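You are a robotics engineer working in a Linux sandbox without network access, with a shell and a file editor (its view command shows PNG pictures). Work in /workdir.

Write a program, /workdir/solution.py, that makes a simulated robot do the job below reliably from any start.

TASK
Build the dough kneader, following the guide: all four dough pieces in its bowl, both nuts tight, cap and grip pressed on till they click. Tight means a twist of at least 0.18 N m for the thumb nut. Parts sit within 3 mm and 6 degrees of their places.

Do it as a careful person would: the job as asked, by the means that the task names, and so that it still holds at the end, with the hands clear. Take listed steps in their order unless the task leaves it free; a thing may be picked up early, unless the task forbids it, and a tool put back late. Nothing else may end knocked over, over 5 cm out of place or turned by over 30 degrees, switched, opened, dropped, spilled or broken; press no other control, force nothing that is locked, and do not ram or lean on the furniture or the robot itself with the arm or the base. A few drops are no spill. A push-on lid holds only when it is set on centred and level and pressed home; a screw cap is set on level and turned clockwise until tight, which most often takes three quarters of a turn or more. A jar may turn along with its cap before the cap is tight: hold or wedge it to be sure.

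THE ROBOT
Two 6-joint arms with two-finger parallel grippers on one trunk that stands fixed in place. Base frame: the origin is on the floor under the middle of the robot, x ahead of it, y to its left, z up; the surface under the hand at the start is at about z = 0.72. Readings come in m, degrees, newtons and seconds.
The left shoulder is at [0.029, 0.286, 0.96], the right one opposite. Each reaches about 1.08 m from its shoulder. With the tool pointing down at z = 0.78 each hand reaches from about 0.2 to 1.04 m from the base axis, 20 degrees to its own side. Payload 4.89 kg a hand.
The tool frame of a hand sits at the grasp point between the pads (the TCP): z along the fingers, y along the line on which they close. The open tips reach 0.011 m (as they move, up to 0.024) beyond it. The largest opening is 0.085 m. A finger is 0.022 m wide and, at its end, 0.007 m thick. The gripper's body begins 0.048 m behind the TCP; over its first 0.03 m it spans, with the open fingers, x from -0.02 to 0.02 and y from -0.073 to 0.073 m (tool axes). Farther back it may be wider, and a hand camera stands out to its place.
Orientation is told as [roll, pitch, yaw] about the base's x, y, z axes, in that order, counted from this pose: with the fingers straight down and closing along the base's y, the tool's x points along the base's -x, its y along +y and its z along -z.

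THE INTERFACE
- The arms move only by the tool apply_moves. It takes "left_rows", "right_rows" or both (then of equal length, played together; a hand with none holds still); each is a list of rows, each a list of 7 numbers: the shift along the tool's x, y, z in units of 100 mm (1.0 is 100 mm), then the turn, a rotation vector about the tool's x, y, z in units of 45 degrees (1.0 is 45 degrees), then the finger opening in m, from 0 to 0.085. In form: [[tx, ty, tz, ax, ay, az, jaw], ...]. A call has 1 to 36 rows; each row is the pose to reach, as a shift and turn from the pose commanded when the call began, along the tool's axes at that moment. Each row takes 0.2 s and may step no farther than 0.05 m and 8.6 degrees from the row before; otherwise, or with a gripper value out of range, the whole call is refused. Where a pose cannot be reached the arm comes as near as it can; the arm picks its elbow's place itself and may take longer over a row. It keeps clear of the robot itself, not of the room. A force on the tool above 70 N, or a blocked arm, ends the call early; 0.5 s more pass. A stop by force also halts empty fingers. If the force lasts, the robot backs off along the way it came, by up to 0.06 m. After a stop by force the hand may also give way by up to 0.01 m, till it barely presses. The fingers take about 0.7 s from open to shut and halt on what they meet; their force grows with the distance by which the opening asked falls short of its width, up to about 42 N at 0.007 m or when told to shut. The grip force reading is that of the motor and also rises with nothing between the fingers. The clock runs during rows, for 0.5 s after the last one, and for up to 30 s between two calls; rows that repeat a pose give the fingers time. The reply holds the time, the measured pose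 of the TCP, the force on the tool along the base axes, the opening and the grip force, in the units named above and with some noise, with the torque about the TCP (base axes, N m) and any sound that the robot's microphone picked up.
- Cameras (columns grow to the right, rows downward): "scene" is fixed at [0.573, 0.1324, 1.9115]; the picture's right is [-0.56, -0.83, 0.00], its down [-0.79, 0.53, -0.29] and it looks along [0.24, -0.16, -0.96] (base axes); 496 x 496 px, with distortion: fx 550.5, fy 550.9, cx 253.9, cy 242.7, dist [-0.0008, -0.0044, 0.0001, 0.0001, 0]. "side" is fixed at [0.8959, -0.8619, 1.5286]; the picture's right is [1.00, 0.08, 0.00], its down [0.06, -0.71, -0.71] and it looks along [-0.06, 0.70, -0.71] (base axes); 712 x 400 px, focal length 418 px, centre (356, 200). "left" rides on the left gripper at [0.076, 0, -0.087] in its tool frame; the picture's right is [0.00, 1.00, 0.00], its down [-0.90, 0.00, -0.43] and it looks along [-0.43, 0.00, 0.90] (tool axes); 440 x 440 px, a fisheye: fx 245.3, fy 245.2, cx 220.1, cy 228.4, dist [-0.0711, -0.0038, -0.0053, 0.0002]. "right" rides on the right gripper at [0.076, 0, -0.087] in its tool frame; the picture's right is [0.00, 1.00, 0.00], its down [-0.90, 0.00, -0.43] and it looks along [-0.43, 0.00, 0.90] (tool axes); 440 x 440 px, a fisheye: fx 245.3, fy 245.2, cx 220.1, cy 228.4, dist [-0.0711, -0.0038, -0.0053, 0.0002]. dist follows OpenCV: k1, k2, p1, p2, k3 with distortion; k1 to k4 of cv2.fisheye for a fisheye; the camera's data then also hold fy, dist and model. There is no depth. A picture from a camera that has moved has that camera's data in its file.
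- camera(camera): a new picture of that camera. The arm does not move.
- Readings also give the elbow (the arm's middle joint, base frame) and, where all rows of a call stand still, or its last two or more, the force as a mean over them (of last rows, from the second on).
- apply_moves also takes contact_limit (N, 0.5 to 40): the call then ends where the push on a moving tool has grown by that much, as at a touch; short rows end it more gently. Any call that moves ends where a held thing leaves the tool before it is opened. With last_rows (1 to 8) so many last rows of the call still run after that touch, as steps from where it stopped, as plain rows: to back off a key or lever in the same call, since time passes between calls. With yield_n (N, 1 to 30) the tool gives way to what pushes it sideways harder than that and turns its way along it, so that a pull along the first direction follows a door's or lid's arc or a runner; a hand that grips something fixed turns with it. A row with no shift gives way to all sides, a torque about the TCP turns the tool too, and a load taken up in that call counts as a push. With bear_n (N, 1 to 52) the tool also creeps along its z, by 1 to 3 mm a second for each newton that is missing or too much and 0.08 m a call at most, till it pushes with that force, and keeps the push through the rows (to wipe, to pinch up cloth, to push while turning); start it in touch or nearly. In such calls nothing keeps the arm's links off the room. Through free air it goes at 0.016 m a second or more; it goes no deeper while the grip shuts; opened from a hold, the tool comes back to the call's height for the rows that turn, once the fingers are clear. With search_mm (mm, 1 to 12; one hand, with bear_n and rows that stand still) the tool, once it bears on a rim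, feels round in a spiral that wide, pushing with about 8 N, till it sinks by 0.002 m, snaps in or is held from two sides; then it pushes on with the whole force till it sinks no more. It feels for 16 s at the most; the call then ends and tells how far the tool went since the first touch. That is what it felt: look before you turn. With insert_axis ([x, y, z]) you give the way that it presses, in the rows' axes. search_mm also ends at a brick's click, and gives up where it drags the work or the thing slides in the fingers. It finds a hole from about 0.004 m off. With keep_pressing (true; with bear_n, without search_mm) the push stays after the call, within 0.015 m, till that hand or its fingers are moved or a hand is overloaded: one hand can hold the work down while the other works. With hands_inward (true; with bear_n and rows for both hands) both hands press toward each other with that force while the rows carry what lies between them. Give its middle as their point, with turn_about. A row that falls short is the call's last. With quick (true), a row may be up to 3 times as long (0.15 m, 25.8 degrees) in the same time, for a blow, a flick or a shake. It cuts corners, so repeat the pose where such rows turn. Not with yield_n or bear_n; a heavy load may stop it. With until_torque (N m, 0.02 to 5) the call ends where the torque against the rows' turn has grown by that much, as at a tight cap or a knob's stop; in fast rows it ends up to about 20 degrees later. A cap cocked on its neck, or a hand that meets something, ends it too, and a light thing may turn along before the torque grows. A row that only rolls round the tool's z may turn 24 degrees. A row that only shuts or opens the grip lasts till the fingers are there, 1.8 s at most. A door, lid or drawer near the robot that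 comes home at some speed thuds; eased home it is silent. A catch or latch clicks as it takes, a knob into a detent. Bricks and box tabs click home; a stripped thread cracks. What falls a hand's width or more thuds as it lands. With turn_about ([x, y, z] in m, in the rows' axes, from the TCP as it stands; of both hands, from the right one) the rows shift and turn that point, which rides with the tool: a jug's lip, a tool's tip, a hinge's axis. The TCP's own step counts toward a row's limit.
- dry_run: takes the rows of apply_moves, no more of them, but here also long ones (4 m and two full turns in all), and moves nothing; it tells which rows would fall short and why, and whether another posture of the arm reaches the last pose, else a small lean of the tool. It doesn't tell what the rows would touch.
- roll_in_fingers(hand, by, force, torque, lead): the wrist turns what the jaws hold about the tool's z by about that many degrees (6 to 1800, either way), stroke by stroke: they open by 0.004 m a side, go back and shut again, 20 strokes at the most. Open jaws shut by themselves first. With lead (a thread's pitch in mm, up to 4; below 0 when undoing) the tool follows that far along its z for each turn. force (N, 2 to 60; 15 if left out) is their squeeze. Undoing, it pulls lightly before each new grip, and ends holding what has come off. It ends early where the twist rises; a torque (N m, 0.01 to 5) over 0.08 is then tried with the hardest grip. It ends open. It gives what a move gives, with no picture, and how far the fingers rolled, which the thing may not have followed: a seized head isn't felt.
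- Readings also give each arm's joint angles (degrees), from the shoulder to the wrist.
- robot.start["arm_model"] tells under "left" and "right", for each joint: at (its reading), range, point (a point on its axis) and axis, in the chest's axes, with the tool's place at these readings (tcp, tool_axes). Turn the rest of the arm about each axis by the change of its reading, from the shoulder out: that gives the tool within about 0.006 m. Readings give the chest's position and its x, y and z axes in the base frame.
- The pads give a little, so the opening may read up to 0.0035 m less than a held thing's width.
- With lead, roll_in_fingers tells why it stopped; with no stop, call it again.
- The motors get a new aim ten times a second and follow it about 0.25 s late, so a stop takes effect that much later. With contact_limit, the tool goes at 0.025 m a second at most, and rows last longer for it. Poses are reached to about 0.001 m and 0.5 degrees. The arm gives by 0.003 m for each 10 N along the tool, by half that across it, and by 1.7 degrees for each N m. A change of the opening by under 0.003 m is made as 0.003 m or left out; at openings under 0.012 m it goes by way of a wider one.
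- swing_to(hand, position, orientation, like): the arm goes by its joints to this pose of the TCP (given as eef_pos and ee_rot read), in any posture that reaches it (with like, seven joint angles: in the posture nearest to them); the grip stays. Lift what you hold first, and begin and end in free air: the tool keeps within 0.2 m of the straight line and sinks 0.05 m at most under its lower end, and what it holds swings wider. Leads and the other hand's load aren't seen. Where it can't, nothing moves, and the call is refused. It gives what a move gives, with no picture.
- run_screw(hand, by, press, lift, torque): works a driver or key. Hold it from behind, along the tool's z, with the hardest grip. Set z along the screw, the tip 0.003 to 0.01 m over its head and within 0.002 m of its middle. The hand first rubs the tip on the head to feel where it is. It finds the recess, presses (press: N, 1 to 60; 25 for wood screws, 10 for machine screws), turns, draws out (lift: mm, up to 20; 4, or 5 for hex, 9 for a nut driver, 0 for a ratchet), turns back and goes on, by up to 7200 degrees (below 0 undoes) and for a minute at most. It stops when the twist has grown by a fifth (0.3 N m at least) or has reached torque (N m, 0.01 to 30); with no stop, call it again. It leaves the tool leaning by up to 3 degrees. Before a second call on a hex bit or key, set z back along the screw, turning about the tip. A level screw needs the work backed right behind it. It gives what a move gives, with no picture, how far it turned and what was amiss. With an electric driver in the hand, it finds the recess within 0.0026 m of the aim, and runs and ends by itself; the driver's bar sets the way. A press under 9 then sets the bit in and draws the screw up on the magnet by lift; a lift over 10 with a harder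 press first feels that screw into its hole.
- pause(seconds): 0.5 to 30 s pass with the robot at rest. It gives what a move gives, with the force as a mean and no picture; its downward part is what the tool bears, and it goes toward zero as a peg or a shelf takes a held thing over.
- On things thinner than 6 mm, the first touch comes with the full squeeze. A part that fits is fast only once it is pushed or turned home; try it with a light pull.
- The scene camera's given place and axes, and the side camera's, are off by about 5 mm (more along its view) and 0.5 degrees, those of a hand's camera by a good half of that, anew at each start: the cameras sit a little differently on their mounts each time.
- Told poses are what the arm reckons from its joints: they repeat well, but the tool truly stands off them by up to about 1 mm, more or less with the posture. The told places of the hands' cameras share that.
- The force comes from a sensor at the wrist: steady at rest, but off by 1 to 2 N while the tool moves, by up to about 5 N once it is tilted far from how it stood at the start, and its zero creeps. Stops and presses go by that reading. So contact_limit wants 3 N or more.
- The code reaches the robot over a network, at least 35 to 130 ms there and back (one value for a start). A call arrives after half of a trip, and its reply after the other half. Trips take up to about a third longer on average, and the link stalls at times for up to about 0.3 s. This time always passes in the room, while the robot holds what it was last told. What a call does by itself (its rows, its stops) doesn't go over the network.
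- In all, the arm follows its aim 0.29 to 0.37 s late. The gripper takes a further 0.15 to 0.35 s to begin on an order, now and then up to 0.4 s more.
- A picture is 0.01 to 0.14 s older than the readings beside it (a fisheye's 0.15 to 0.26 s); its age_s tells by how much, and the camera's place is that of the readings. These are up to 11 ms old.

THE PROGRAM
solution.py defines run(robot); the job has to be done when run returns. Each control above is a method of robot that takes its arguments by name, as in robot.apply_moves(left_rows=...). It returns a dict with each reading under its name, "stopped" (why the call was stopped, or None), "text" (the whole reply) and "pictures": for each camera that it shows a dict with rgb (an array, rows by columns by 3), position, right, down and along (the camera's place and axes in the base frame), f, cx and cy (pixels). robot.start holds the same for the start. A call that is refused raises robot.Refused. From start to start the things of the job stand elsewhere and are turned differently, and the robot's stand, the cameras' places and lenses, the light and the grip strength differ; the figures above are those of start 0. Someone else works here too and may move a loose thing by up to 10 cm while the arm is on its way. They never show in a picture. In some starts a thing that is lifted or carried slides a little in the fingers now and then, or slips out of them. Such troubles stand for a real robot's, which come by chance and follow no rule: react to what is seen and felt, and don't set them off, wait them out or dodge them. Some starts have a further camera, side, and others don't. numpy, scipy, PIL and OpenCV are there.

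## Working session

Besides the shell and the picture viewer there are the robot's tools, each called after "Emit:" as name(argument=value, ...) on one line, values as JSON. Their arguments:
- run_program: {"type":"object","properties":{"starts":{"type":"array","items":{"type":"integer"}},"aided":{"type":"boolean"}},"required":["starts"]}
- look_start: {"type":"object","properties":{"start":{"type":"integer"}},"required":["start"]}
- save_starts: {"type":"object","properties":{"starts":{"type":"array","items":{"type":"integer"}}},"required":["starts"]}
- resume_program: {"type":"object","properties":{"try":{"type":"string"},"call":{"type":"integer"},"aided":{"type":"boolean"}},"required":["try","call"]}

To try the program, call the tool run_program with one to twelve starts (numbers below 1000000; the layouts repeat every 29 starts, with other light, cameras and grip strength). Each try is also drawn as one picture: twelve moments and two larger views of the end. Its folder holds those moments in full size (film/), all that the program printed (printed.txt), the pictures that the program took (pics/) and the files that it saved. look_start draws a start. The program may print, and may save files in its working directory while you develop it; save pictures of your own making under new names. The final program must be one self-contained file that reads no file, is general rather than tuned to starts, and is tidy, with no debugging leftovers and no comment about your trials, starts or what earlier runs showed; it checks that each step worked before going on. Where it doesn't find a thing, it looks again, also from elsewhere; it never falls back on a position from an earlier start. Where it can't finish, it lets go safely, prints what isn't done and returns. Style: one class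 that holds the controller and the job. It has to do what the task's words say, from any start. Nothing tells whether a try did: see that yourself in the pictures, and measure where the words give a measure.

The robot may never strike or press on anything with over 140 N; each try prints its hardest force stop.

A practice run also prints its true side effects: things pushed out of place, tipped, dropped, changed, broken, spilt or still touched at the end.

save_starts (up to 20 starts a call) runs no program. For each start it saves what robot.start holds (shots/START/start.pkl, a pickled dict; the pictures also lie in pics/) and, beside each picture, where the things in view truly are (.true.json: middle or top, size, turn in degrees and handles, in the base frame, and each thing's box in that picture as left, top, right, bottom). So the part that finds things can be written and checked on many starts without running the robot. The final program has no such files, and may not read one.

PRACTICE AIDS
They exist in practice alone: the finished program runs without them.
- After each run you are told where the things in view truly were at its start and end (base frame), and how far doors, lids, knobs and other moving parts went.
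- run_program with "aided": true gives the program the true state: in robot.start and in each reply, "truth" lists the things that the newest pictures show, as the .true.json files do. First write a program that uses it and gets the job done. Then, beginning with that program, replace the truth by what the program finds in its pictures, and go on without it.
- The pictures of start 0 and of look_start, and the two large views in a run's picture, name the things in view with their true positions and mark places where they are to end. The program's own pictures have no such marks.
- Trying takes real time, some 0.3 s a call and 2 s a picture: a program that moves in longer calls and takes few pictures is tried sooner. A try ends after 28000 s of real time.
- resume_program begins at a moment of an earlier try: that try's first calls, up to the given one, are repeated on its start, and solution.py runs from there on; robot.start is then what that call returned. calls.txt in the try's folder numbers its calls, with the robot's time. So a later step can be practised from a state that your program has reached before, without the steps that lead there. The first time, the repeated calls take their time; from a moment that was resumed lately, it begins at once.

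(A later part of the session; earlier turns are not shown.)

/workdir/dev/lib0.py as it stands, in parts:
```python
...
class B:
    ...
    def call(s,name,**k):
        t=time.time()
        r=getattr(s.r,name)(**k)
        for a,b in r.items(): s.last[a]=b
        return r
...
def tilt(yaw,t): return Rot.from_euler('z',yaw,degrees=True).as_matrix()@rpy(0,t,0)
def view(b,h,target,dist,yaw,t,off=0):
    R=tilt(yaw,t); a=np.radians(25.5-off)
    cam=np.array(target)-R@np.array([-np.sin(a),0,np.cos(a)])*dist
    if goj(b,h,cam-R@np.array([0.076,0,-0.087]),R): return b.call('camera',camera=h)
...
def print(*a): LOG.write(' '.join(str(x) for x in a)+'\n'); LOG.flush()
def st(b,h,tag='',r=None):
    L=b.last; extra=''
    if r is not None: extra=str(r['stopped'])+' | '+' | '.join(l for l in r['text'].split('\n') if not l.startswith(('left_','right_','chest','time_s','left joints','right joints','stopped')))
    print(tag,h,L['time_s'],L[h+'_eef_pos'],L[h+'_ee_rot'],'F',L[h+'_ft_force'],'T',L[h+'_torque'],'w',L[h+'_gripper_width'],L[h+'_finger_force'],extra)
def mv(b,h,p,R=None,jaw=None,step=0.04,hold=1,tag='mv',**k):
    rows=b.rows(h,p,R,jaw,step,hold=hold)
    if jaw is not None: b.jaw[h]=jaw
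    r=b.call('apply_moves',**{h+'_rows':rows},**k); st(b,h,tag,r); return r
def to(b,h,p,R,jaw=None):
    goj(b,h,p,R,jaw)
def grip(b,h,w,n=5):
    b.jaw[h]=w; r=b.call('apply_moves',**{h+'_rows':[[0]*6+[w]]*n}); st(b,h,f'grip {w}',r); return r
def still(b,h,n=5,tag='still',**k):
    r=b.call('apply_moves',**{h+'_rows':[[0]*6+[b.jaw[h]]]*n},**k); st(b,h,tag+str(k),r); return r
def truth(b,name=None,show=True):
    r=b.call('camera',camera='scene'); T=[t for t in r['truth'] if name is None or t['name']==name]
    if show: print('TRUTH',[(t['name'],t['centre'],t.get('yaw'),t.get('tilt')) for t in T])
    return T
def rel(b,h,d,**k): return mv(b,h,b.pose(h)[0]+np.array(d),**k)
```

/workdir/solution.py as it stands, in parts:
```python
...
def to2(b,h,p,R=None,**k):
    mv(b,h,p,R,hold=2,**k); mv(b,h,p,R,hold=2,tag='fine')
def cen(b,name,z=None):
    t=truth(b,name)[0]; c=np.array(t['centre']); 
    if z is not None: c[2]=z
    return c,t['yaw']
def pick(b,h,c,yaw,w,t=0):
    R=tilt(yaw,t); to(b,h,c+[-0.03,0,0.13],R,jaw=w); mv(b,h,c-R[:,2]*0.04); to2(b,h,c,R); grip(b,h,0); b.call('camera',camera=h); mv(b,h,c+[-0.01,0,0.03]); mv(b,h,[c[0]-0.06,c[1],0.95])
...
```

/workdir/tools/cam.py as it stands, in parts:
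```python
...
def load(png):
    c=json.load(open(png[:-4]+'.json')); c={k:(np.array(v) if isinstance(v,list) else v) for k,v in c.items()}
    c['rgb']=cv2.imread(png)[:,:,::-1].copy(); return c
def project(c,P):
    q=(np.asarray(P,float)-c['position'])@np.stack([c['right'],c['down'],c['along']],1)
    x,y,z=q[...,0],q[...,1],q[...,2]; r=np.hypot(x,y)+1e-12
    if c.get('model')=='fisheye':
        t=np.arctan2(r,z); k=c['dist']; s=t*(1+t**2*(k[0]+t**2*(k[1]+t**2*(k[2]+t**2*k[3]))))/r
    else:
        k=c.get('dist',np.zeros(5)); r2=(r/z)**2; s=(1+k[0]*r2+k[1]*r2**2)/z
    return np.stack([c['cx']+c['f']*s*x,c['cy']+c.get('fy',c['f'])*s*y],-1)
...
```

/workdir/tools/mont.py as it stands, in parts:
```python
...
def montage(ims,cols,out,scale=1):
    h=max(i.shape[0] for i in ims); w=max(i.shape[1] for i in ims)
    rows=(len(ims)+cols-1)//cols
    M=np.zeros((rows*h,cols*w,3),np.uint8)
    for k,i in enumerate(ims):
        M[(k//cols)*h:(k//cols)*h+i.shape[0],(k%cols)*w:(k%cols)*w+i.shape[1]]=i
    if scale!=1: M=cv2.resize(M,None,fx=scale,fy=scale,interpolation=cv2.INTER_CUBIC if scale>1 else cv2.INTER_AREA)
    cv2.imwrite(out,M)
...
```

```bash
cd /workdir; cat dev/vis0.py; cat tools/cam.py; cat tools/mont.py
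```

```text
import numpy as np, cv2, json, glob
from scipy.spatial.transform import Rotation as Rot
from scipy.optimize import least_squares
def rv(v): return Rot.from_rotvec(v).as_matrix()
def cyl(z0,z1,r0,r1=None,x=0,y=0,hole=False): return dict(k='cyl',o=np.array([x,y,0.])/1e3,R=np.eye(3),z=np.array([z0,z1])/1e3,r=np.array([r0,r0 if r1 is None else r1])/1e3,hole=hole)
def prism(z0,z1,poly,hole=False,R=np.eye(3)): return dict(k='prism',o=np.zeros(3),R=R,z=np.array([z0,z1])/1e3,r=np.array(poly)/1e3,hole=hole)
def box(z0,z1,hx,hy,x=0,y=0,hole=False): return prism(z0,z1,[(x-hx,y-hy),(x+hx,y-hy),(x+hx,y+hy),(x-hx,y+hy)],hole)
def inside(S,P,e=0):
    s=np.zeros(P.shape[:-1],bool)
    for p in S:
        q=(P-p['o'])@p['R']; g=e if p['hole'] else -e
        m=(q[...,2]>p['z'][0]-g)&(q[...,2]<p['z'][1]+g)
        if p['k']=='cyl': m&=np.hypot(q[...,0],q[...,1])<np.interp(q[...,2],p['z'],p['r'])+g
        else:
            d=np.roll(p['r'],-1,0)-p['r']; n=d[:,::-1]*[1,-1]/np.linalg.norm(d,axis=1)[:,None]; m&=(q[...,:2]@n.T<(n*p['r']).sum(1)+g).all(-1)
        s=s&~m if p['hole'] else s|m
    return s
def edges(S,eye,S0=None,step=0.002):
    P,T=[],[]
    for p,p0 in zip(S,S0 or S):
        A,B=[],[]
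        if p['k']=='cyl':
            for z,r,r0 in zip(p['z'],p['r'],p0['r']):
                a=np.linspace(0,2*np.pi,int(np.clip(6.28*r0/step,16,120)),endpoint=False)
                A.append(np.stack([r*np.cos(a),r*np.sin(a),0*a+z],1)); B.append(np.stack([-np.sin(a),np.cos(a),0*a],1))
            if not p['hole']:
                e=(eye-p['o'])@p['R']; sl=np.diff(p['r'])[0]/np.diff(p['z'])[0]
                c=np.clip((p['r'][0]+sl*(e[2]-p['z'][0]))/np.hypot(*e[:2]),-1,1)
                n=max(2,int(np.diff(p0['z'])[0]/step)); t=(np.arange(n)+.5)/n
                for sg in(1,-1):
                    a=np.arctan2(e[1],e[0])+sg*np.arccos(c); ends=np.stack([p['r']*np.cos(a),p['r']*np.sin(a),p['z']],1); d=ends[1]-ends[0]
                    A.append(ends[0]+t[:,None]*d); B.append(np.tile(d/np.linalg.norm(d),(n,1)))
        else:
            def segs(p):
                lo,hi=[np.c_[p['r'],np.full(len(p['r']),z)] for z in p['z']]
                return np.vstack([lo,hi,lo]),np.vstack([np.roll(lo,1,0),np.roll(hi,1,0),hi])
            for u,v,u0,v0 in zip(*segs(p),*segs(p0)):
                n=int(np.clip(np.linalg.norm(u0-v0)/step,2,50)); t=(np.arange(n)+.5)/n; A.append(u+t[:,None]*(v-u)); B.append(np.tile((v-u)/np.linalg.norm(v-u),(n,1)))
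        P.append(np.vstack(A)@p['R'].T+p['o']); T.append(np.vstack(B)@p['R'].T)
    return np.vstack(P),np.vstack(T)
MARCH=np.array([.5,1,2,3.5,5,7,10,13,17,22,28,35,44,55,68,84,104,130])/1e3
def visible(S,P,eye):
    d=eye-P; d/=np.linalg.norm(d,axis=1)[:,None]
    return ~inside(S,P[:,None]+MARCH[:,None]*d[:,None],0.00005).any(1)
def mkview(png):
    c=json.load(open(png[:-4]+'.json')); v={k:(np.array(x) if isinstance(x,list) else x) for k,x in c.items()}
    v['rgb']=cv2.imread(png)[:,:,::-1].copy(); v['img']=cv2.GaussianBlur(v['rgb'].astype(np.float32),(0,0),0.6)
    v['R']=np.stack([v['right'],v['down'],v['along']],1); v['name']=png; v['hand']=png[:-4].split('_')[-1]
    m=np.zeros(v['rgb'].shape[:2],np.uint8); cv2.circle(m,(220,228),245,1,-1)
    for s in(1,-1): cv2.fillPoly(m,[np.array([[218+s*(a-218),b] for a,b in[(218,358),(146,362),(128,340),(146,290),(142,254),(112,254),(80,300),(30,305),(-10,400),(-10,440),(218,440)]])],0)
    v['ok']=m; return v
def proj(v,P,dc=None):
    q=(P-v['position'])@v['R']
    if dc is not None: q=(q-dc[:3])@rv(dc[3:])
    x,y,z=q[...,0],q[...,1],q[...,2]; r=np.hypot(x,y)+1e-12
    t=np.arctan2(r,z); k=v['dist']; s=t*(1+t**2*(k[0]+t**2*(k[1]+t**2*(k[2]+t**2*k[3]))))/r
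    return np.stack([v['cx']+v['f']*s*x,v['cy']+v['fy']*s*y],-1)
def measure(v,uv,n,sig):
    K=int(2.5*sig+2); t=np.arange(-K,K+.01,.5); tg=n[:,::-1]*[1,-1]
    pr=0
    for o in(-1,0,1):
        m=(uv[:,None]+t[:,None]*n[:,None]+o*tg[:,None]).astype(np.float32); pr=pr+cv2.remap(v['img'],m[...,0],m[...,1],cv2.INTER_LINEAR)/3
    g=np.linalg.norm(pr[:,2:]-pr[:,:-2],axis=2); t=t[1:-1]
    pk=(g[:,1:-1]>=g[:,:-2])&(g[:,1:-1]>g[:,2:]); s=g[:,1:-1]/(g[:,1:-1]+20)*np.exp(-t[1:-1]**2/2/sig**2)*pk
    i=s.argmax(1)+1; r=np.arange(len(i)); a,b,c=g[r,i-1],g[r,i],g[r,i+1]
    return t[i]+.25*np.clip((a-c)/(a-2*b+c-1e-6),-1,1), s.max(1)*(b>4)
import numpy as np, cv2, json, pickle
def load(png):
    c=json.load(open(png[:-4]+'.json')); c={k:(np.array(v) if isinstance(v,list) else v) for k,v in c.items()}
    c['rgb']=cv2.imread(png)[:,:,::-1].copy(); return c
def project(c,P):
    q=(np.asarray(P,float)-c['position'])@np.stack([c['right'],c['down'],c['along']],1)
    x,y,z=q[...,0],q[...,1],q[...,2]; r=np.hypot(x,y)+1e-12
    if c.get('model')=='fisheye':
        t=np.arctan2(r,z); k=c['dist']; s=t*(1+t**2*(k[0]+t**2*(k[1]+t**2*(k[2]+t**2*k[3]))))/r
    else:
        k=c.get('dist',np.zeros(5)); r2=(r/z)**2; s=(1+k[0]*r2+k[1]*r2**2)/z
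    return np.stack([c['cx']+c['f']*s*x,c['cy']+c.get('fy',c['f'])*s*y],-1)
def top(c,z,xr,yr,res):
    X,Y=np.meshgrid(np.arange(xr[1],xr[0],-res),np.arange(yr[1],yr[0],-res),indexing='ij')
    uv=project(c,np.stack([X,Y,np.full_like(X,z)],-1)).astype(np.float32)
    return cv2.remap(c['rgb'],uv[...,0],uv[...,1],cv2.INTER_LINEAR)
import sys,cv2,numpy as np
def montage(ims,cols,out,scale=1):
    h=max(i.shape[0] for i in ims); w=max(i.shape[1] for i in ims)
    rows=(len(ims)+cols-1)//cols
    M=np.zeros((rows*h,cols*w,3),np.uint8)
    for k,i in enumerate(ims):
        M[(k//cols)*h:(k//cols)*h+i.shape[0],(k%cols)*w:(k%cols)*w+i.shape[1]]=i
    if scale!=1: M=cv2.resize(M,None,fx=scale,fy=scale,interpolation=cv2.INTER_CUBIC if scale>1 else cv2.INTER_AREA)
    cv2.imwrite(out,M)
if __name__=='__main__':
    out=sys.argv[1]; cols=int(sys.argv[2]); sc=float(sys.argv[3])
    ims=[]
    for f in sys.argv[4:]:
        i=cv2.imread(f); cv2.putText(i,'/'.join(f.split('/')[-3:]).replace('/pics','')[-30:],(3,12),0,0.4,(0,255,0),1); ims.append(i)
    montage(ims,cols,out,sc)
```

```bash
cd /workdir; cat > dev/e5.py <<'E'
def run(robot):
    b=B(robot); A=np.array; h='right'; b.jaw[h]=0.041
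    rel(b,h,[0,0,0.07])
    bc=A([0.8177,-0.1003,0.729])
    c=A([0.686,-0.515,0.729]); off=A([0,0,0.0355])
    pick(b,h,c+off,0,0.06); R=tilt(0,0)
    to(b,h,bc+off+[0,0,0.19],R); to2(b,h,bc+off+[0.002,0,0.165],R,step=0.01); b.call('camera',camera=h)
    mv(b,h,bc+off+[0.002,0,0.11],step=0.002,contact_limit=3,hold=0,tag='bush down'); truth(b,'brass bush')
    still(b,h,10,bear_n=8,search_mm=3); truth(b,'brass bush')
    still(b,h,10,bear_n=25); truth(b,'brass bush')
    grip(b,h,0.06); rel(b,h,[0,0,0.07]); b.call('camera',camera=h); truth(b,'brass bush'); truth(b,'dough paddle')
    c,yaw=cen(b,'crank arm',0.729); u=A([np.cos(np.radians(yaw)),np.sin(np.radians(yaw)),0]); hole=c-0.0315*u
    off=A([0,0,0.0265])
    pick(b,h,hole+0.0*u+off,yaw-180,0.055); R=tilt(90+4,0)
    to(b,h,bc+off+[0,0,0.2],R); to2(b,h,bc+off+[0.001,0,0.165],R,step=0.01); b.call('camera',camera=h)
    mv(b,h,bc+off+[0.001,0,0.13],step=0.001,contact_limit=3,hold=0,tag='crank down'); truth(b,'crank arm')
    still(b,h,10,bear_n=8,search_mm=3); truth(b,'crank arm');  truth(b,'dough paddle')
    still(b,h,10,bear_n=25); truth(b,'crank arm')
    grip(b,h,0.055); rel(b,h,[0,0,0.07]); b.call('camera',camera=h); truth(b,'crank arm'); truth(b,'dough paddle')
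    c,yaw=cen(b,'red cap',0.72); off=A([0,0,0.026])
    pick(b,h,c+off,0,0.05); R=tilt(90,0)
    to(b,h,bc+off+[0,0,0.2],R); to2(b,h,bc+off+[0.001,0,0.168],R,step=0.01); b.call('camera',camera=h)
    mv(b,h,bc+off+[0.001,0,0.145],step=0.001,contact_limit=3,hold=0,tag='cap down'); truth(b,'red cap')
    still(b,h,10,bear_n=8,search_mm=3); truth(b,'red cap')
    for f in (15,25,35,50):
        still(b,h,15,bear_n=f); truth(b,'red cap')
    grip(b,h,0.055); rel(b,h,[0,0,0.07]); b.call('camera',camera=h); truth(b)
    to(b,h,[0.55,-0.45,1.0],tilt(0,0),jaw=0.085)
E
cat dev/lib0.py dev/e5.py > solution.py
```

```text
(no output)
```

Emit:
resume_program(try="007_start3", call=103, aided=true)

```text
start 3: the program crashed; ended at 365 s after 1 calls; force stops 0; side effects: none; picture: runs/008_start3/film.png
truly, at the start (base frame, m): kneader base middle [0.822, -0.1, 0.798], turned -90.0 degrees; kneader bowl middle [0.882, 0.155, 0.769], turned -90.0 degrees; dough paddle middle [0.917, -0.325, 0.797], turned -90.0 degrees; dough piece middle [0.728, 0.242, 0.745], turned 50.0 degrees; dough piece middle [0.659, 0.319, 0.745], turned -37.0 degrees; dough piece middle [0.699, 0.142, 0.745], turned 27.0 degrees; dough piece middle [0.61, -0.044, 0.736], turned 161.0 degrees; cross bar middle [0.79, -0.457, 0.735], turned 102.0 degrees; brass bush middle [0.686, -0.515, 0.739], turned -157.0 degrees; crank arm middle [0.687, -0.227, 0.747], turned 125.0 degrees; thumb nut middle [0.984, -0.401, 0.738], turned -169.0 degrees; thumb nut middle [0.962, -0.536, 0.738], turned 15.0 degrees; red cap middle [0.604, -0.583, 0.727], turned -98.0 degrees; wooden grip middle [0.806, 0.305, 0.741], turned 91.0 degrees; orange t-shirt middle [0.843, -0.696, 0.752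], its own corners (two of the hem, then the upper outer ends) [[0.764, -0.7, 0.721], [0.836, -0.692, 0.721], [0.892, -0.794, 0.721], [0.788, -0.619, 0.721]], the middle of its top edge [0.927, -0.718, 0.725], 21% lying open
truly, at the end (base frame, m): kneader base middle [0.817, -0.1, 0.798], turned -90.0 degrees; kneader bowl middle [0.817, -0.1, 0.789], turned -90.0 degrees; dough paddle middle [0.817, -0.1, 0.821], turned -90.0 degrees; dough piece middle [0.728, 0.242, 0.745], turned 50.0 degrees; dough piece middle [0.659, 0.319, 0.745], turned -37.0 degrees; dough piece middle [0.699, 0.142, 0.745], turned 27.0 degrees; dough piece middle [0.61, -0.044, 0.736], turned 161.0 degrees; cross bar middle [0.817, -0.101, 0.849], turned 90.0 degrees; brass bush middle [0.686, -0.515, 0.739], turned -157.0 degrees; crank arm middle [0.687, -0.227, 0.747], turned 125.0 degrees; thumb nut middle [0.817, -0.206, 0.864], turned -177.0 degrees; thumb nut middle [0.962, -0.536, 0.738], turned 15.0 degrees; red cap middle [0.604, -0.583, 0.727], turned -98.0 degrees; wooden grip middle [0.8, 0.305, 0.741], turned 170.0 degrees; grey work board middle [0.822, -0.1, 0.724], turned -90.0 degrees; kneader guide middle [1.086, -0.1, 0.853], turned -90.0 degrees
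Traceback (most recent call last):
  File "solution.py", line 106, in run
    pick(b,h,c+off,0,0.06); R=tilt(0,0)
    ^^^^
NameError: name 'pick' is not defined. Did you mean: 'pickle'?
```

```bash
cd /workdir; sed -n '1,9p' dev/e4.py >> dev/lib0.py; tail -9 dev/lib0.py | cut -c1-80; cat dev/lib0.py dev/e5.py > solution.py
```

```text
def to2(b,h,p,R=None,**k):
    mv(b,h,p,R,hold=2,**k); mv(b,h,p,R,hold=2,tag='fine')
def cen(b,name,z=None):
    t=truth(b,name)[0]; c=np.array(t['centre']); 
    if z is not None: c[2]=z
    return c,t['yaw']
def pick(b,h,c,yaw,w,t=0):
    R=tilt(yaw,t); to(b,h,c+[-0.03,0,0.13],R,jaw=w); mv(b,h,c-R[:,2]*0.04); to2(
def run(robot):
```

```bash
cd /workdir; sed -i '$d' dev/lib0.py; cat dev/lib0.py dev/e5.py > solution.py
```

```text
(no output)
```

Emit:
resume_program(try="007_start3", call=103, aided=true)

```text
start 3: the program ran to its end; ended at 519 s after 80 calls; force stops 0; side effects: none; picture: runs/009_start3/film.png
truly, at the start (base frame, m): kneader base middle [0.822, -0.1, 0.798], turned -90.0 degrees; kneader bowl middle [0.882, 0.155, 0.769], turned -90.0 degrees; dough paddle middle [0.917, -0.325, 0.797], turned -90.0 degrees; dough piece middle [0.728, 0.242, 0.745], turned 50.0 degrees; dough piece middle [0.659, 0.319, 0.745], turned -37.0 degrees; dough piece middle [0.699, 0.142, 0.745], turned 27.0 degrees; dough piece middle [0.61, -0.044, 0.736], turned 161.0 degrees; cross bar middle [0.79, -0.457, 0.735], turned 102.0 degrees; brass bush middle [0.686, -0.515, 0.739], turned -157.0 degrees; crank arm middle [0.687, -0.227, 0.747], turned 125.0 degrees; thumb nut middle [0.984, -0.401, 0.738], turned -169.0 degrees; thumb nut middle [0.962, -0.536, 0.738], turned 15.0 degrees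; red cap middle [0.604, -0.583, 0.727], turned -98.0 degrees; wooden grip middle [0.806, 0.305, 0.741], turned 91.0 degrees; orange t-shirt middle [0.843, -0.696, 0.752], its own corners (two of the hem, then the upper outer ends) [[0.764, -0.7, 0.721], [0.836, -0.692, 0.721], [0.892, -0.794, 0.721], [0.788, -0.619, 0.721]], the middle of its top edge [0.927, -0.718, 0.725], 21% lying open
truly, at the end (base frame, m): kneader base middle [0.818, -0.1, 0.798], turned -90.0 degrees; kneader bowl middle [0.818, -0.1, 0.789], turned -90.0 degrees; dough paddle middle [0.818, -0.1, 0.821], turned -84.0 degrees; dough piece middle [0.728, 0.242, 0.745], turned 50.0 degrees; dough piece middle [0.659, 0.319, 0.745], turned -37.0 degrees; dough piece middle [0.699, 0.142, 0.745], turned 27.0 degrees; dough piece middle [0.61, -0.044, 0.736], turned 161.0 degrees; cross bar middle [0.817, -0.101, 0.849], turned 90.0 degrees; brass bush middle [0.818, -0.1, 0.854], turned -144.0 degrees; crank arm middle [0.822, -0.131, 0.883], turned -84.0 degrees; thumb nut middle [0.818, -0.206, 0.864], turned -177.0 degrees; thumb nut middle [0.962, -0.536, 0.738], turned 15.0 degrees; red cap middle [0.818, -0.101, 0.889], turned -11.0 degrees; wooden grip middle [0.8, 0.305, 0.741], turned 170.0 degrees; napkin middle [0.611, 0.489, 0.72], its own corners [[0.478, 0.625, 0.721], [0.474, 0.365, 0.721], [0.737, 0.358, 0.721], [0.741, 0.618, 0.722]], 100% lying open
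```

```bash
cd /workdir; grep -v '^mv\|^goj\|^fine' runs/009_start3/log.txt | sed 's/stopped in row \([0-9]*\) [^|]*/STOP \1/' | cut -c1-260; ls runs/009_start3/pics | grep right.png; python3 tools/mont.py v/a.png 3 1.3 $(ls runs/009_start3/pics/*right.png | tail -9)
```

```text
grip 0 right 374.6 [0.686, -0.5156, 0.7646] [0.1, -0.1, 0.2] F [0.2, 0.0, 0.3] T [-0.01, 0.03, 0.01] w 0.0335 41.0 None | 
bush down right 389.4 [0.82, -0.1006, 0.891] [0.0, 0.1, 0.1] F [-0.1, -0.1, 0.6] T [0.02, -0.01, 0.01] w 0.0335 41.4 STOP 22| 
TRUTH [('brass bush', [0.82, -0.1, 0.866], -156.0, 0)]
still{'bear_n': 8, 'search_mm': 3} right 398.5 [0.8174, -0.1019, 0.8797] [0.1, 1.0, 0.0] F [-0.3, -0.5, 1.7] T [0.06, 0.04, 0.03] w 0.0335 40.7 STOP 10| the right tool went since the first touch: [-0.0026, -0.0013, -0.0112]
TRUTH [('brass bush', [0.817, -0.102, 0.855], -155.0, 0)]
still{'bear_n': 25} right 401.2 [0.8174, -0.1018, 0.8786] [0.0, 0.5, -0.2] F [-2.9, -2.7, 24.2] T [-0.03, 0.09, -0.1] w 0.0335 40.8 None | 
TRUTH [('brass bush', [0.817, -0.102, 0.854], -155.0, 0)]
grip 0.06 right 404.5 [0.8179, -0.1018, 0.8787] [0.0, 0.5, -0.2] F [-0.3, 0.0, 0.6] T [0.0, -0.04, 0.02] w 0.0608 0.1 None | 
TRUTH [('brass bush', [0.817, -0.102, 0.854], -155.0, 0)]
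TRUTH [('dough paddle', [0.818, -0.101, 0.821], -92.0, 1)]
TRUTH [('crank arm', [0.687, -0.227, 0.747], 125.0, 0)]
grip 0 right 415.1 [0.705, -0.253, 0.7554] [0.1, 0.0, -55.3] F [0.0, 0.0, 0.8] T [0.01, 0.06, 0.01] w 0.0259 41.8 None | 
crank down right 434.0 [0.8191, -0.1001, 0.8923] [-0.1, 0.0, 93.8] F [-0.3, 0.1, 0.9] T [0.04, 0.01, 0.02] w 0.0259 41.5 STOP 32| 
TRUTH [('crank arm', [0.821, -0.131, 0.884], -87.0, 0)]
still{'bear_n': 8, 'search_mm': 3} right 451.4 [0.8178, -0.0965, 0.8925] [-0.4, 1.0, 93.0] F [-2.8, -10.3, 7.8] T [-0.12, 0.14, 0.03] w 0.0259 41.4 None | the right tool went since the first touch: [-0.0014, 0.0034, 0.0001]
TRUTH [('crank arm', [0.819, -0.128, 0.884], -87.0, 1)]
TRUTH [('dough paddle', [0.818, -0.1, 0.821], -87.0, 1)]
still{'bear_n': 25} right 454.3 [0.8179, -0.0963, 0.8924] [-0.7, 1.3, 94.2] F [-3.3, -11.5, 24.9] T [-0.15, 0.21, -0.01] w 0.0259 41.6 None | 
TRUTH [('crank arm', [0.82, -0.128, 0.884], -86.0, 1)]
grip 0.055 right 457.6 [0.8183, -0.0966, 0.8924] [-0.6, 1.3, 94.2] F [0.1, 0.2, -0.1] T [-0.04, 0.02, 0.0] w 0.0556 0.0 None | 
TRUTH [('crank arm', [0.821, -0.132, 0.881], -86.0, 6)]
TRUTH [('dough paddle', [0.818, -0.1, 0.821], -86.0, 1)]
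TRUTH [('red cap', [0.604, -0.583, 0.727], -98.0, 0)]
grip 0 right 469.8 [0.6039, -0.5832, 0.7463] [0.0, -0.3, -0.1] F [0.3, -0.2, 0.2] T [0.03, 0.04, 0.02] w 0.0216 41.6 None | 
cap down right 484.4 [0.8185, -0.1002, 0.9088] [-0.2, 0.2, 90.0] F [0.4, 0.0, 1.1] T [0.02, 0.06, 0.02] w 0.0216 42.0 STOP 18| 
TRUTH [('red cap', [0.818, -0.099, 0.89], -9.0, 1)]
still{'bear_n': 8, 'search_mm': 3} right 495.4 [0.8183, -0.0996, 0.9085] [-0.5, -0.1, 89.9] F [-0.1, -1.1, 1.1] T [-0.08, 0.02, 0.0] w 0.0216 42.1 STOP 10| the right tool went since the first touch: [-0.0004, 0.0006, 0.0002]
TRUTH [('red cap', [0.818, -0.099, 0.89], -9.0, 1)]
still{'bear_n': 15} right 499.2 [0.8185, -0.1003, 0.9076] [-0.6, 0.0, 89.9] F [-3.8, -4.5, 15.6] T [-0.16, 0.19, 0.01] w 0.0216 41.6 None | heard: snap
TRUTH [('red cap', [0.818, -0.099, 0.889], -9.0, 1)]
still{'bear_n': 25} right 503.1 [0.8186, -0.1003, 0.9075] [-0.8, -0.1, 89.9] F [-5.5, -4.8, 25.1] T [-0.13, 0.21, 0.02] w 0.0216 41.6 None | 
TRUTH [('red cap', [0.819, -0.099, 0.889], -9.0, 1)]
still{'bear_n': 35} right 506.8 [0.819, -0.1001, 0.9055] [-0.9, -0.2, 90.0] F [-7.6, -5.8, 34.0] T [-0.09, 0.31, 0.03] w 0.0216 42.5 None | 
TRUTH [('red cap', [0.819, -0.099, 0.889], -11.0, 0)]
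still{'bear_n': 50} right 510.6 [0.8191, -0.1, 0.9051] [-1.0, -0.3, 89.9] F [-10.2, -7.1, 49.7] T [-0.06, 0.44, 0.02] w 0.0216 41.4 None | 
TRUTH [('red cap', [0.819, -0.099, 0.889], -11.0, 0)]
grip 0.055 right 513.9 [0.8191, -0.1002, 0.9053] [-0.8, -0.4, 90.0] F [0.0, 0.1, 0.0] T [-0.02, -0.01, 0.01] w 0.0556 0.1 None | 
TRUTH [('kneader base', [0.818, -0.1, 0.798], -90.0, 0), ('kneader bowl', [0.818, -0.1, 0.789], -90.0, 0), ('dough paddle', [0.818, -0.1, 0.821], -84.0, 0), ('dough piece', [0.728, 0.242, 0.745], 50.0, 0), ('dough piece', [0.659, 0.319, 0.745], -37.0, 0), ('do
141_right.png
148_right.png
157_right.png
166_right.png
173_right.png
184_right.png
193_right.png
199_right.png
215_right.png
```

View /workdir/v/a.png

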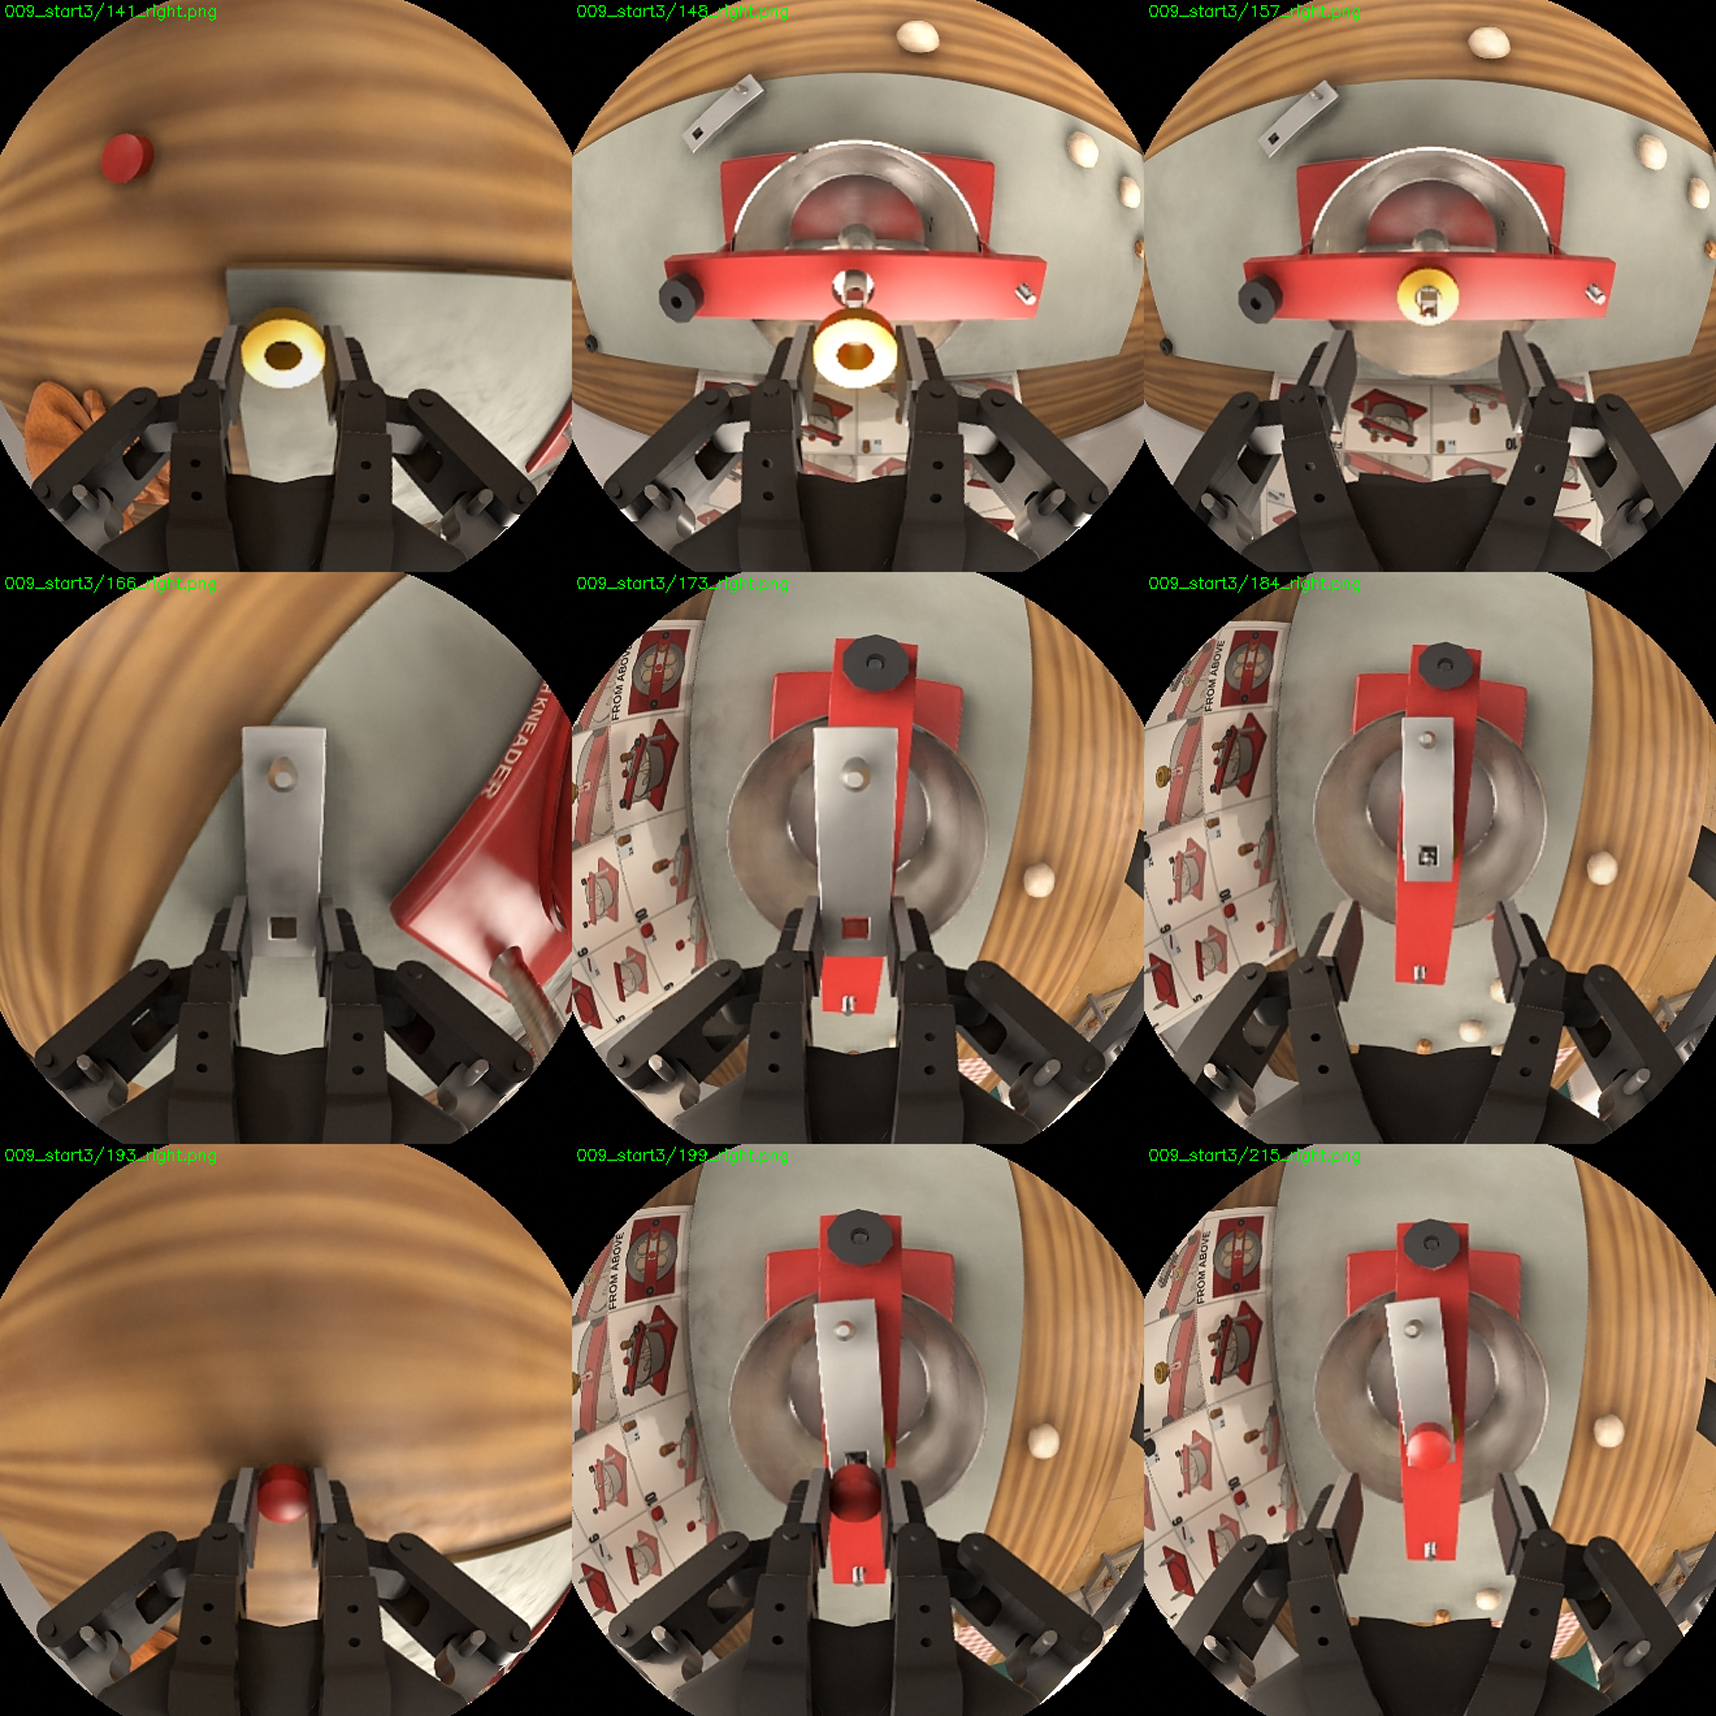

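```bash
cd /workdir; ls runs/004_start3/pics runs/006_start3/pics | grep -v json | tr '\n' ' '; cat dev/e3.py | head -30; ls v
```

```text
runs/004_start3/pics: 000_left.png 000_right.png 000_scene.png 000_side.png 005_right.png 007_right.png 009_right.png 011_right.png 015_right.png 017_right.png 020_right.png 022_right.png 026_right.png 029_right.png 031_right.png 035_right.png 037_right.png 039_right.png 045_left.png 047_left.png 049_left.png 052_left.png 054_left.png  runs/006_start3/pics: 000_left.png 000_right.png 000_scene.png 000_side.png 035_scene.png 037_scene.png 039_scene.png 040_side.png 042_scene.png 044_scene.png 048_scene.png 057_scene.png 059_scene.png 060_left.png 062_scene.png 067_scene.png 068_left.png 070_scene.png 073_scene.png 080_right.png 084_scene.png 085_right.png 089_left.png 091_left.png 099_right.png 101_scene.png 104_scene.png 107_scene.png 123_left.png 125_scene.png 129_left.png def run(robot):
    b=B(robot); A=np.array
    h='right'
    for w in (0.085,0.05,0.03,0.0):
        to(b,h,[0.55,-0.35,0.755],tilt(0,0),jaw=w); grip(b,h,w)
        mv(b,h,[0.55,-0.35,0.72],step=0.002,contact_limit=3,hold=0,tag='touch'); still(b,h,3)
        rel(b,h,[0,0,0.01])
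    to(b,h,[0.55,-0.35,0.95],tilt(0,0),jaw=0.05)
    # base by one post
    c=A([0.822,-0.206,0.729+0.100])
    to(b,h,c+[0,0,0.08],tilt(0,0)); mv(b,h,c); mv(b,h,c); grip(b,h,0); still(b,h,3)
    for k in range(3): rel(b,h,[0,0,0.01],hold=3); truth(b,'kneader base')
    b.call('camera',camera='side')
    mv(b,h,c+[-0.07,0,0.03],step=0.01); truth(b,'kneader base')
    mv(b,h,c+[-0.07,0,0.0],step=0.005,hold=3); truth(b,'kneader base')
    grip(b,h,0.05); rel(b,h,[0,0,0.1]); base=truth(b,'kneader base')[0]
    to(b,h,[0.55,-0.45,1.0],tilt(0,0),jaw=0.085)
    bc=A(base['centre'][:2]+[0.729])
    # bowl
    h='left'; w=A([0.882,0.155,0.729]); R=tilt(90,0)
    lean=Rot.from_euler('y',15.5,degrees=True).as_matrix(); R=lean.T@R
    off=A([-0.0815,0,0.075])
    to(b,h,w+off+[0,0,0.12],R,jaw=0.04); mv(b,h,w+off-R[:,2]*0.05); mv(b,h,w+off); mv(b,h,w+off); grip(b,h,0); truth(b,'kneader bowl')
    rel(b,h,[0,0,0.03],hold=3); truth(b,'kneader bowl'); b.call('camera',camera=h)
    rel(b,h,[0,0,0.11],hold=3); truth(b,'kneader bowl')
    mv(b,h,bc+off+[0,0,0.145],step=0.02); mv(b,h,bc+off+[0,0,0.04],step=0.02); mv(b,h,bc+off+[0,0,0.04]);truth(b,'kneader bowl'); b.call('camera',camera=h)
    mv(b,h,bc+off+[0,0,0.01],step=0.002,contact_limit=4,hold=0); truth(b,'kneader bowl')
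    grip(b,h,0.03); mv(b,h,b.pose(h)[0]-R[:,2]*0.08); truth(b)
    to(b,h,[0.55,0.3,1.0],tilt(0,0),jaw=0.085)
    # paddle
a.png
b.png
c.png
d.png
```

```bash
cd /workdir; cat > tools/rel.py <<'E'
import json,numpy as np,pickle
def things(s):
    out={}
    for c in ['scene','side','left','right']:
        try: j=json.load(open(f'/workdir/shots/{s}/pics/000_{c}.true.json'))
        except: continue
        for t in j['things']: out.setdefault((t['name'],tuple(t['centre'])),t)
    return list(out.values())
if __name__=='__main__':
  for s in range(29):
    T=things(s); b=[t for t in T if t['name']=='kneader base'][0]; c=np.array(b['centre'][:2]); u=np.array([np.cos(np.radians(b['yaw'])),np.sin(np.radians(b['yaw']))])
    d=lambda p,y:round(float(np.linalg.norm(p-[0.06,y])),3)
    print(s,b['centre'],b['yaw'],b['tilt'],'R',d(c,-.42),[d(c+k*.106*u,-.42) for k in(1,-1)],'L',d(c,.42),[d(c+k*.106*u,.42) for k in(1,-1)],[ (t['name'][:6],t['centre'][:2]) for t in T if t['name'] in('grey work board',)])
E
python3 tools/rel.py
cat > dev/e6.py <<'E'
def run(robot):
    b=B(robot); A=np.array
    to(b,'left',[0.5,0.4,1.1],tilt(0,0))
    for yaw,w in ((0,0.085),(90,0.085),(90,0.04),(90,0.0),(180-10,0.03)):
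        to(b,'right',[0.55,-0.15,1.0],tilt(yaw,0),jaw=w); grip(b,'right',w)
        view(b,'left',[0.55,-0.15,1.10],0.30,-90,-64.5); st(b,'right')
E
cat dev/lib0.py dev/e6.py > solution.py
```

```text
0 [0.747, -0.055, 0.796] -19.0 3 R 0.778 [0.854, 0.71] L 0.835 [0.938, 0.734] []
1 [0.546, -0.546, 0.798] -135.0 0 R 0.502 [0.458, 0.563] L 1.081 [1.119, 1.053] []
2 [0.761, -0.18, 0.798] 14.0 0 R 0.741 [0.847, 0.635] L 0.923 [0.988, 0.866] []
3 [0.822, -0.1, 0.798] -90.0 0 R 0.826 [0.791, 0.873] L 0.923 [0.986, 0.867] []
4 [0.753, -0.104, 0.798] 92.0 0 R 0.762 [0.808, 0.728] L 0.869 [0.806, 0.939] []
5 [0.815, -0.122, 0.798] -176.0 0 R 0.812 [0.711, 0.913] L 0.929 [0.851, 1.013] []
6 [0.772, -0.1, 0.798] -90.0 0 R 0.781 [0.743, 0.83] L 0.882 [0.948, 0.824] []
7 [0.801, -0.165, 0.798] -6.0 0 R 0.784 [0.881, 0.689] L 0.944 [1.035, 0.856] []
8 [0.822, -0.1, 0.798] -90.0 0 R 0.826 [0.791, 0.873] L 0.923 [0.986, 0.867] []
9 [0.872, -0.05, 0.798] -90.0 0 R 0.892 [0.854, 0.941] L 0.938 [0.996, 0.89] []
10 [0.546, -0.546, 0.798] -135.0 0 R 0.502 [0.458, 0.563] L 1.081 [1.119, 1.053] []
11 [0.822, -0.05, 0.798] -90.0 0 R 0.847 [0.806, 0.898] L 0.895 [0.955, 0.844] []
12 [0.755, -0.153, 0.798] -91.0 0 R 0.745 [0.712, 0.79] L 0.901 [0.97, 0.839] []
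13 [0.846, -0.068, 0.798] 1.0 0 R 0.861 [0.96, 0.765] L 0.925 [1.016, 0.838] []
14 [0.723, -0.185, 0.794] -5.0 3 R 0.703 [0.801, 0.609] L 0.898 [0.984, 0.816] []
15 [0.718, -0.134, 0.797] -176.0 1 R 0.717 [0.619, 0.818] L 0.86 [0.787, 0.939] []
16 [0.732, -0.066, 0.795] 0.0 3 R 0.76 [0.855, 0.668] L 0.829 [0.917, 0.746] []
17 [0.745, -0.061, 0.795] 3.0 3 R 0.773 [0.871, 0.678] L 0.837 [0.923, 0.756] []
18 [0.756, -0.138, 0.797] -17.0 1 R 0.751 [0.836, 0.672] L 0.892 [0.991, 0.795] []
19 [0.785, -0.052, 0.798] -28.0 0 R 0.813 [0.878, 0.757] L 0.865 [0.971, 0.76] []
20 [0.822, -0.1, 0.798] -90.0 0 R 0.826 [0.791, 0.873] L 0.923 [0.986, 0.867] []
21 [0.722, -0.068, 0.797] -11.0 1 R 0.75 [0.835, 0.671] L 0.822 [0.919, 0.728] []
22 [0.767, -0.107, 0.798] -89.0 0 R 0.773 [0.738, 0.82] L 0.882 [0.95, 0.821] []
23 [0.822, -0.15, 0.798] -90.0 0 R 0.808 [0.779, 0.85] L 0.952 [1.019, 0.892] []
24 [0.822, -0.05, 0.798] -90.0 0 R 0.847 [0.806, 0.898] L 0.895 [0.955, 0.844] []
25 [0.822, -0.05, 0.798] -90.0 0 R 0.847 [0.806, 0.898] L 0.895 [0.955, 0.844] []
26 [0.872, -0.1, 0.798] -90.0 0 R 0.873 [0.84, 0.917] L 0.964 [1.025, 0.911] []
27 [0.822, -0.1, 0.798] -90.0 0 R 0.826 [0.791, 0.873] L 0.923 [0.986, 0.867] []
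28 [0.752, -0.078, 0.796] -165.0 3 R 0.772 [0.668, 0.876] L 0.853 [0.79, 0.923] []
```

Emit:
run_program(starts=[3], aided=true)

```text
start 3: the program ran to its end; ended at 33 s after 21 calls; force stops 0; side effects: none; picture: runs/010_start3/film.png
truly, at the start (base frame, m): kneader base middle [0.822, -0.1, 0.798], turned -90.0 degrees; kneader bowl middle [0.882, 0.155, 0.769], turned -90.0 degrees; dough paddle middle [0.917, -0.325, 0.797], turned -90.0 degrees; dough piece middle [0.728, 0.242, 0.745], turned 50.0 degrees; dough piece middle [0.659, 0.319, 0.745], turned -37.0 degrees; dough piece middle [0.699, 0.142, 0.745], turned 27.0 degrees; dough piece middle [0.61, -0.044, 0.736], turned 161.0 degrees; cross bar middle [0.79, -0.457, 0.735], turned 102.0 degrees; brass bush middle [0.686, -0.515, 0.739], turned -157.0 degrees; crank arm middle [0.687, -0.227, 0.747], turned 125.0 degrees; thumb nut middle [0.984, -0.401, 0.738], turned -169.0 degrees; thumb nut middle [0.962, -0.536, 0.738], turned 15.0 degrees; red cap middle [0.604, -0.583, 0.727], turned -98.0 degrees; wooden grip middle [0.806, 0.305, 0.741], turned 91.0 degrees; orange t-shirt middle [0.843, -0.696, 0.752], its own corners (two of the hem, then the upper outer ends) [[0.764, -0.7, 0.721], [0.836, -0.692, 0.721], [0.892, -0.794, 0.721], [0.788, -0.619, 0.721]], the middle of its top edge [0.927, -0.718, 0.725], 21% lying open
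truly, at the end (base frame, m): kneader base middle [0.822, -0.1, 0.798], turned -90.0 degrees; kneader bowl middle [0.882, 0.155, 0.769], turned -90.0 degrees; dough paddle middle [0.917, -0.325, 0.797], turned -90.0 degrees; dough piece middle [0.728, 0.242, 0.745], turned 50.0 degrees; dough piece middle [0.659, 0.319, 0.745], turned -37.0 degrees; dough piece middle [0.699, 0.142, 0.745], turned 27.0 degrees; dough piece middle [0.61, -0.044, 0.736], turned 161.0 degrees; cross bar middle [0.79, -0.457, 0.735], turned 102.0 degrees; brass bush middle [0.686, -0.515, 0.739], turned -157.0 degrees; crank arm middle [0.687, -0.227, 0.747], turned 125.0 degrees; thumb nut middle [0.984, -0.401, 0.738], turned -169.0 degrees; thumb nut middle [0.962, -0.536, 0.738], turned 15.0 degrees; red cap middle [0.604, -0.583, 0.727], turned -98.0 degrees; wooden grip middle [0.806, 0.305, 0.741], turned 91.0 degrees; grey work board middle [0.822, -0.1, 0.724], turned -90.0 degrees
```

```bash
cd /workdir; cat runs/010_start3/log.txt | grep -v goj | cut -c1-150; cat > /tmp/h.py <<'E'
import sys; sys.path.insert(0,'tools')
from cam import *; from mont import montage; import glob
ims=[]
for f in sorted(glob.glob('runs/010_start3/pics/0*_left.png'))[1:]:
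    c=load(f); res=0.0007
    X,Zz=np.meshgrid(np.arange(0.14,-0.14,-res),np.arange(0.33,-0.04,-res))
    uv=project(c,np.stack([0.55+X,np.full_like(X,-0.15),1.0+Zz],-1)).astype(np.float32)
    im=cv2.remap(c['rgb'],uv[...,0],uv[...,1],cv2.INTER_CUBIC)[:,:,::-1].copy(); im=(255*(im/255.)**0.6).astype(np.uint8)
    for x in range(-120,121,40): cv2.line(im,(int((0.14-x/1e3)/res),0),(int((0.14-x/1e3)/res),600),(0,255,0),1); cv2.putText(im,str(x),(int((0.14-x/1e3)/res),10),0,.35,(0,0,255))
    for z in range(0,321,40): cv2.line(im,(0,int((0.33-z/1e3)/res)),(600,int((0.33-z/1e3)/res)),(0,255,0),1); cv2.putText(im,str(z),(0,int((0.33-z/1e3)/res)),0,.35,(0,0,255))
    ims.append(im)
montage(ims,5,'v/a.png',1)
E
python3 /tmp/h.py
```

```text
grip 0.085 right 6.8 [0.5502, -0.1499, 0.9996] [0.0, -0.1, 0.0] F [0.3, -0.2, -0.1] T [0.04, 0.04, 0.01] w 0.0853 0.0 None | 
 right 10.7 [0.5503, -0.1501, 0.9996] [0.0, -0.1, 0.0] F [0.2, -0.3, -0.2] T [0.04, 0.03, 0.01] w 0.0853 0.1 
grip 0.085 right 16.0 [0.5501, -0.1502, 1.0003] [0.0, 0.0, 90.1] F [0.6, -0.3, -0.1] T [0.04, 0.09, 0.0] w 0.0853 0.1 None | 
 right 17.3 [0.55, -0.1502, 1.0003] [0.0, 0.0, 90.1] F [0.4, -0.4, -0.2] T [0.08, 0.06, -0.01] w 0.0853 0.0 
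grip 0.04 right 21.1 [0.5501, -0.1501, 0.9996] [0.0, 0.0, 90.1] F [0.2, -0.2, -0.4] T [0.04, 0.04, 0.0] w 0.04 0.1 None | 
 right 22.4 [0.5501, -0.1501, 0.9997] [0.0, 0.0, 90.1] F [0.4, -0.2, -0.2] T [0.04, 0.06, 0.0] w 0.04 0.0 
grip 0.0 right 25.5 [0.5501, -0.1501, 0.9997] [0.0, 0.0, 89.6] F [0.2, -0.2, -0.2] T [0.04, 0.03, -0.01] w 0.0 31.6 None | 
 right 26.8 [0.5501, -0.1501, 0.9997] [0.0, 0.0, 89.6] F [0.1, -0.2, -0.2] T [0.05, 0.01, 0.0] w 0.0 31.4 
grip 0.03 right 31.9 [0.5501, -0.1501, 1.0001] [0.2, 0.0, 170.2] F [-0.2, -0.1, 0.1] T [0.02, -0.03, 0.0] w 0.03 0.0 None | 
 right 33.2 [0.5501, -0.1501, 1.0001] [0.2, 0.0, 170.2] F [-0.1, -0.2, 0.1] T [0.04, -0.03, 0.0] w 0.03 0.0 
```

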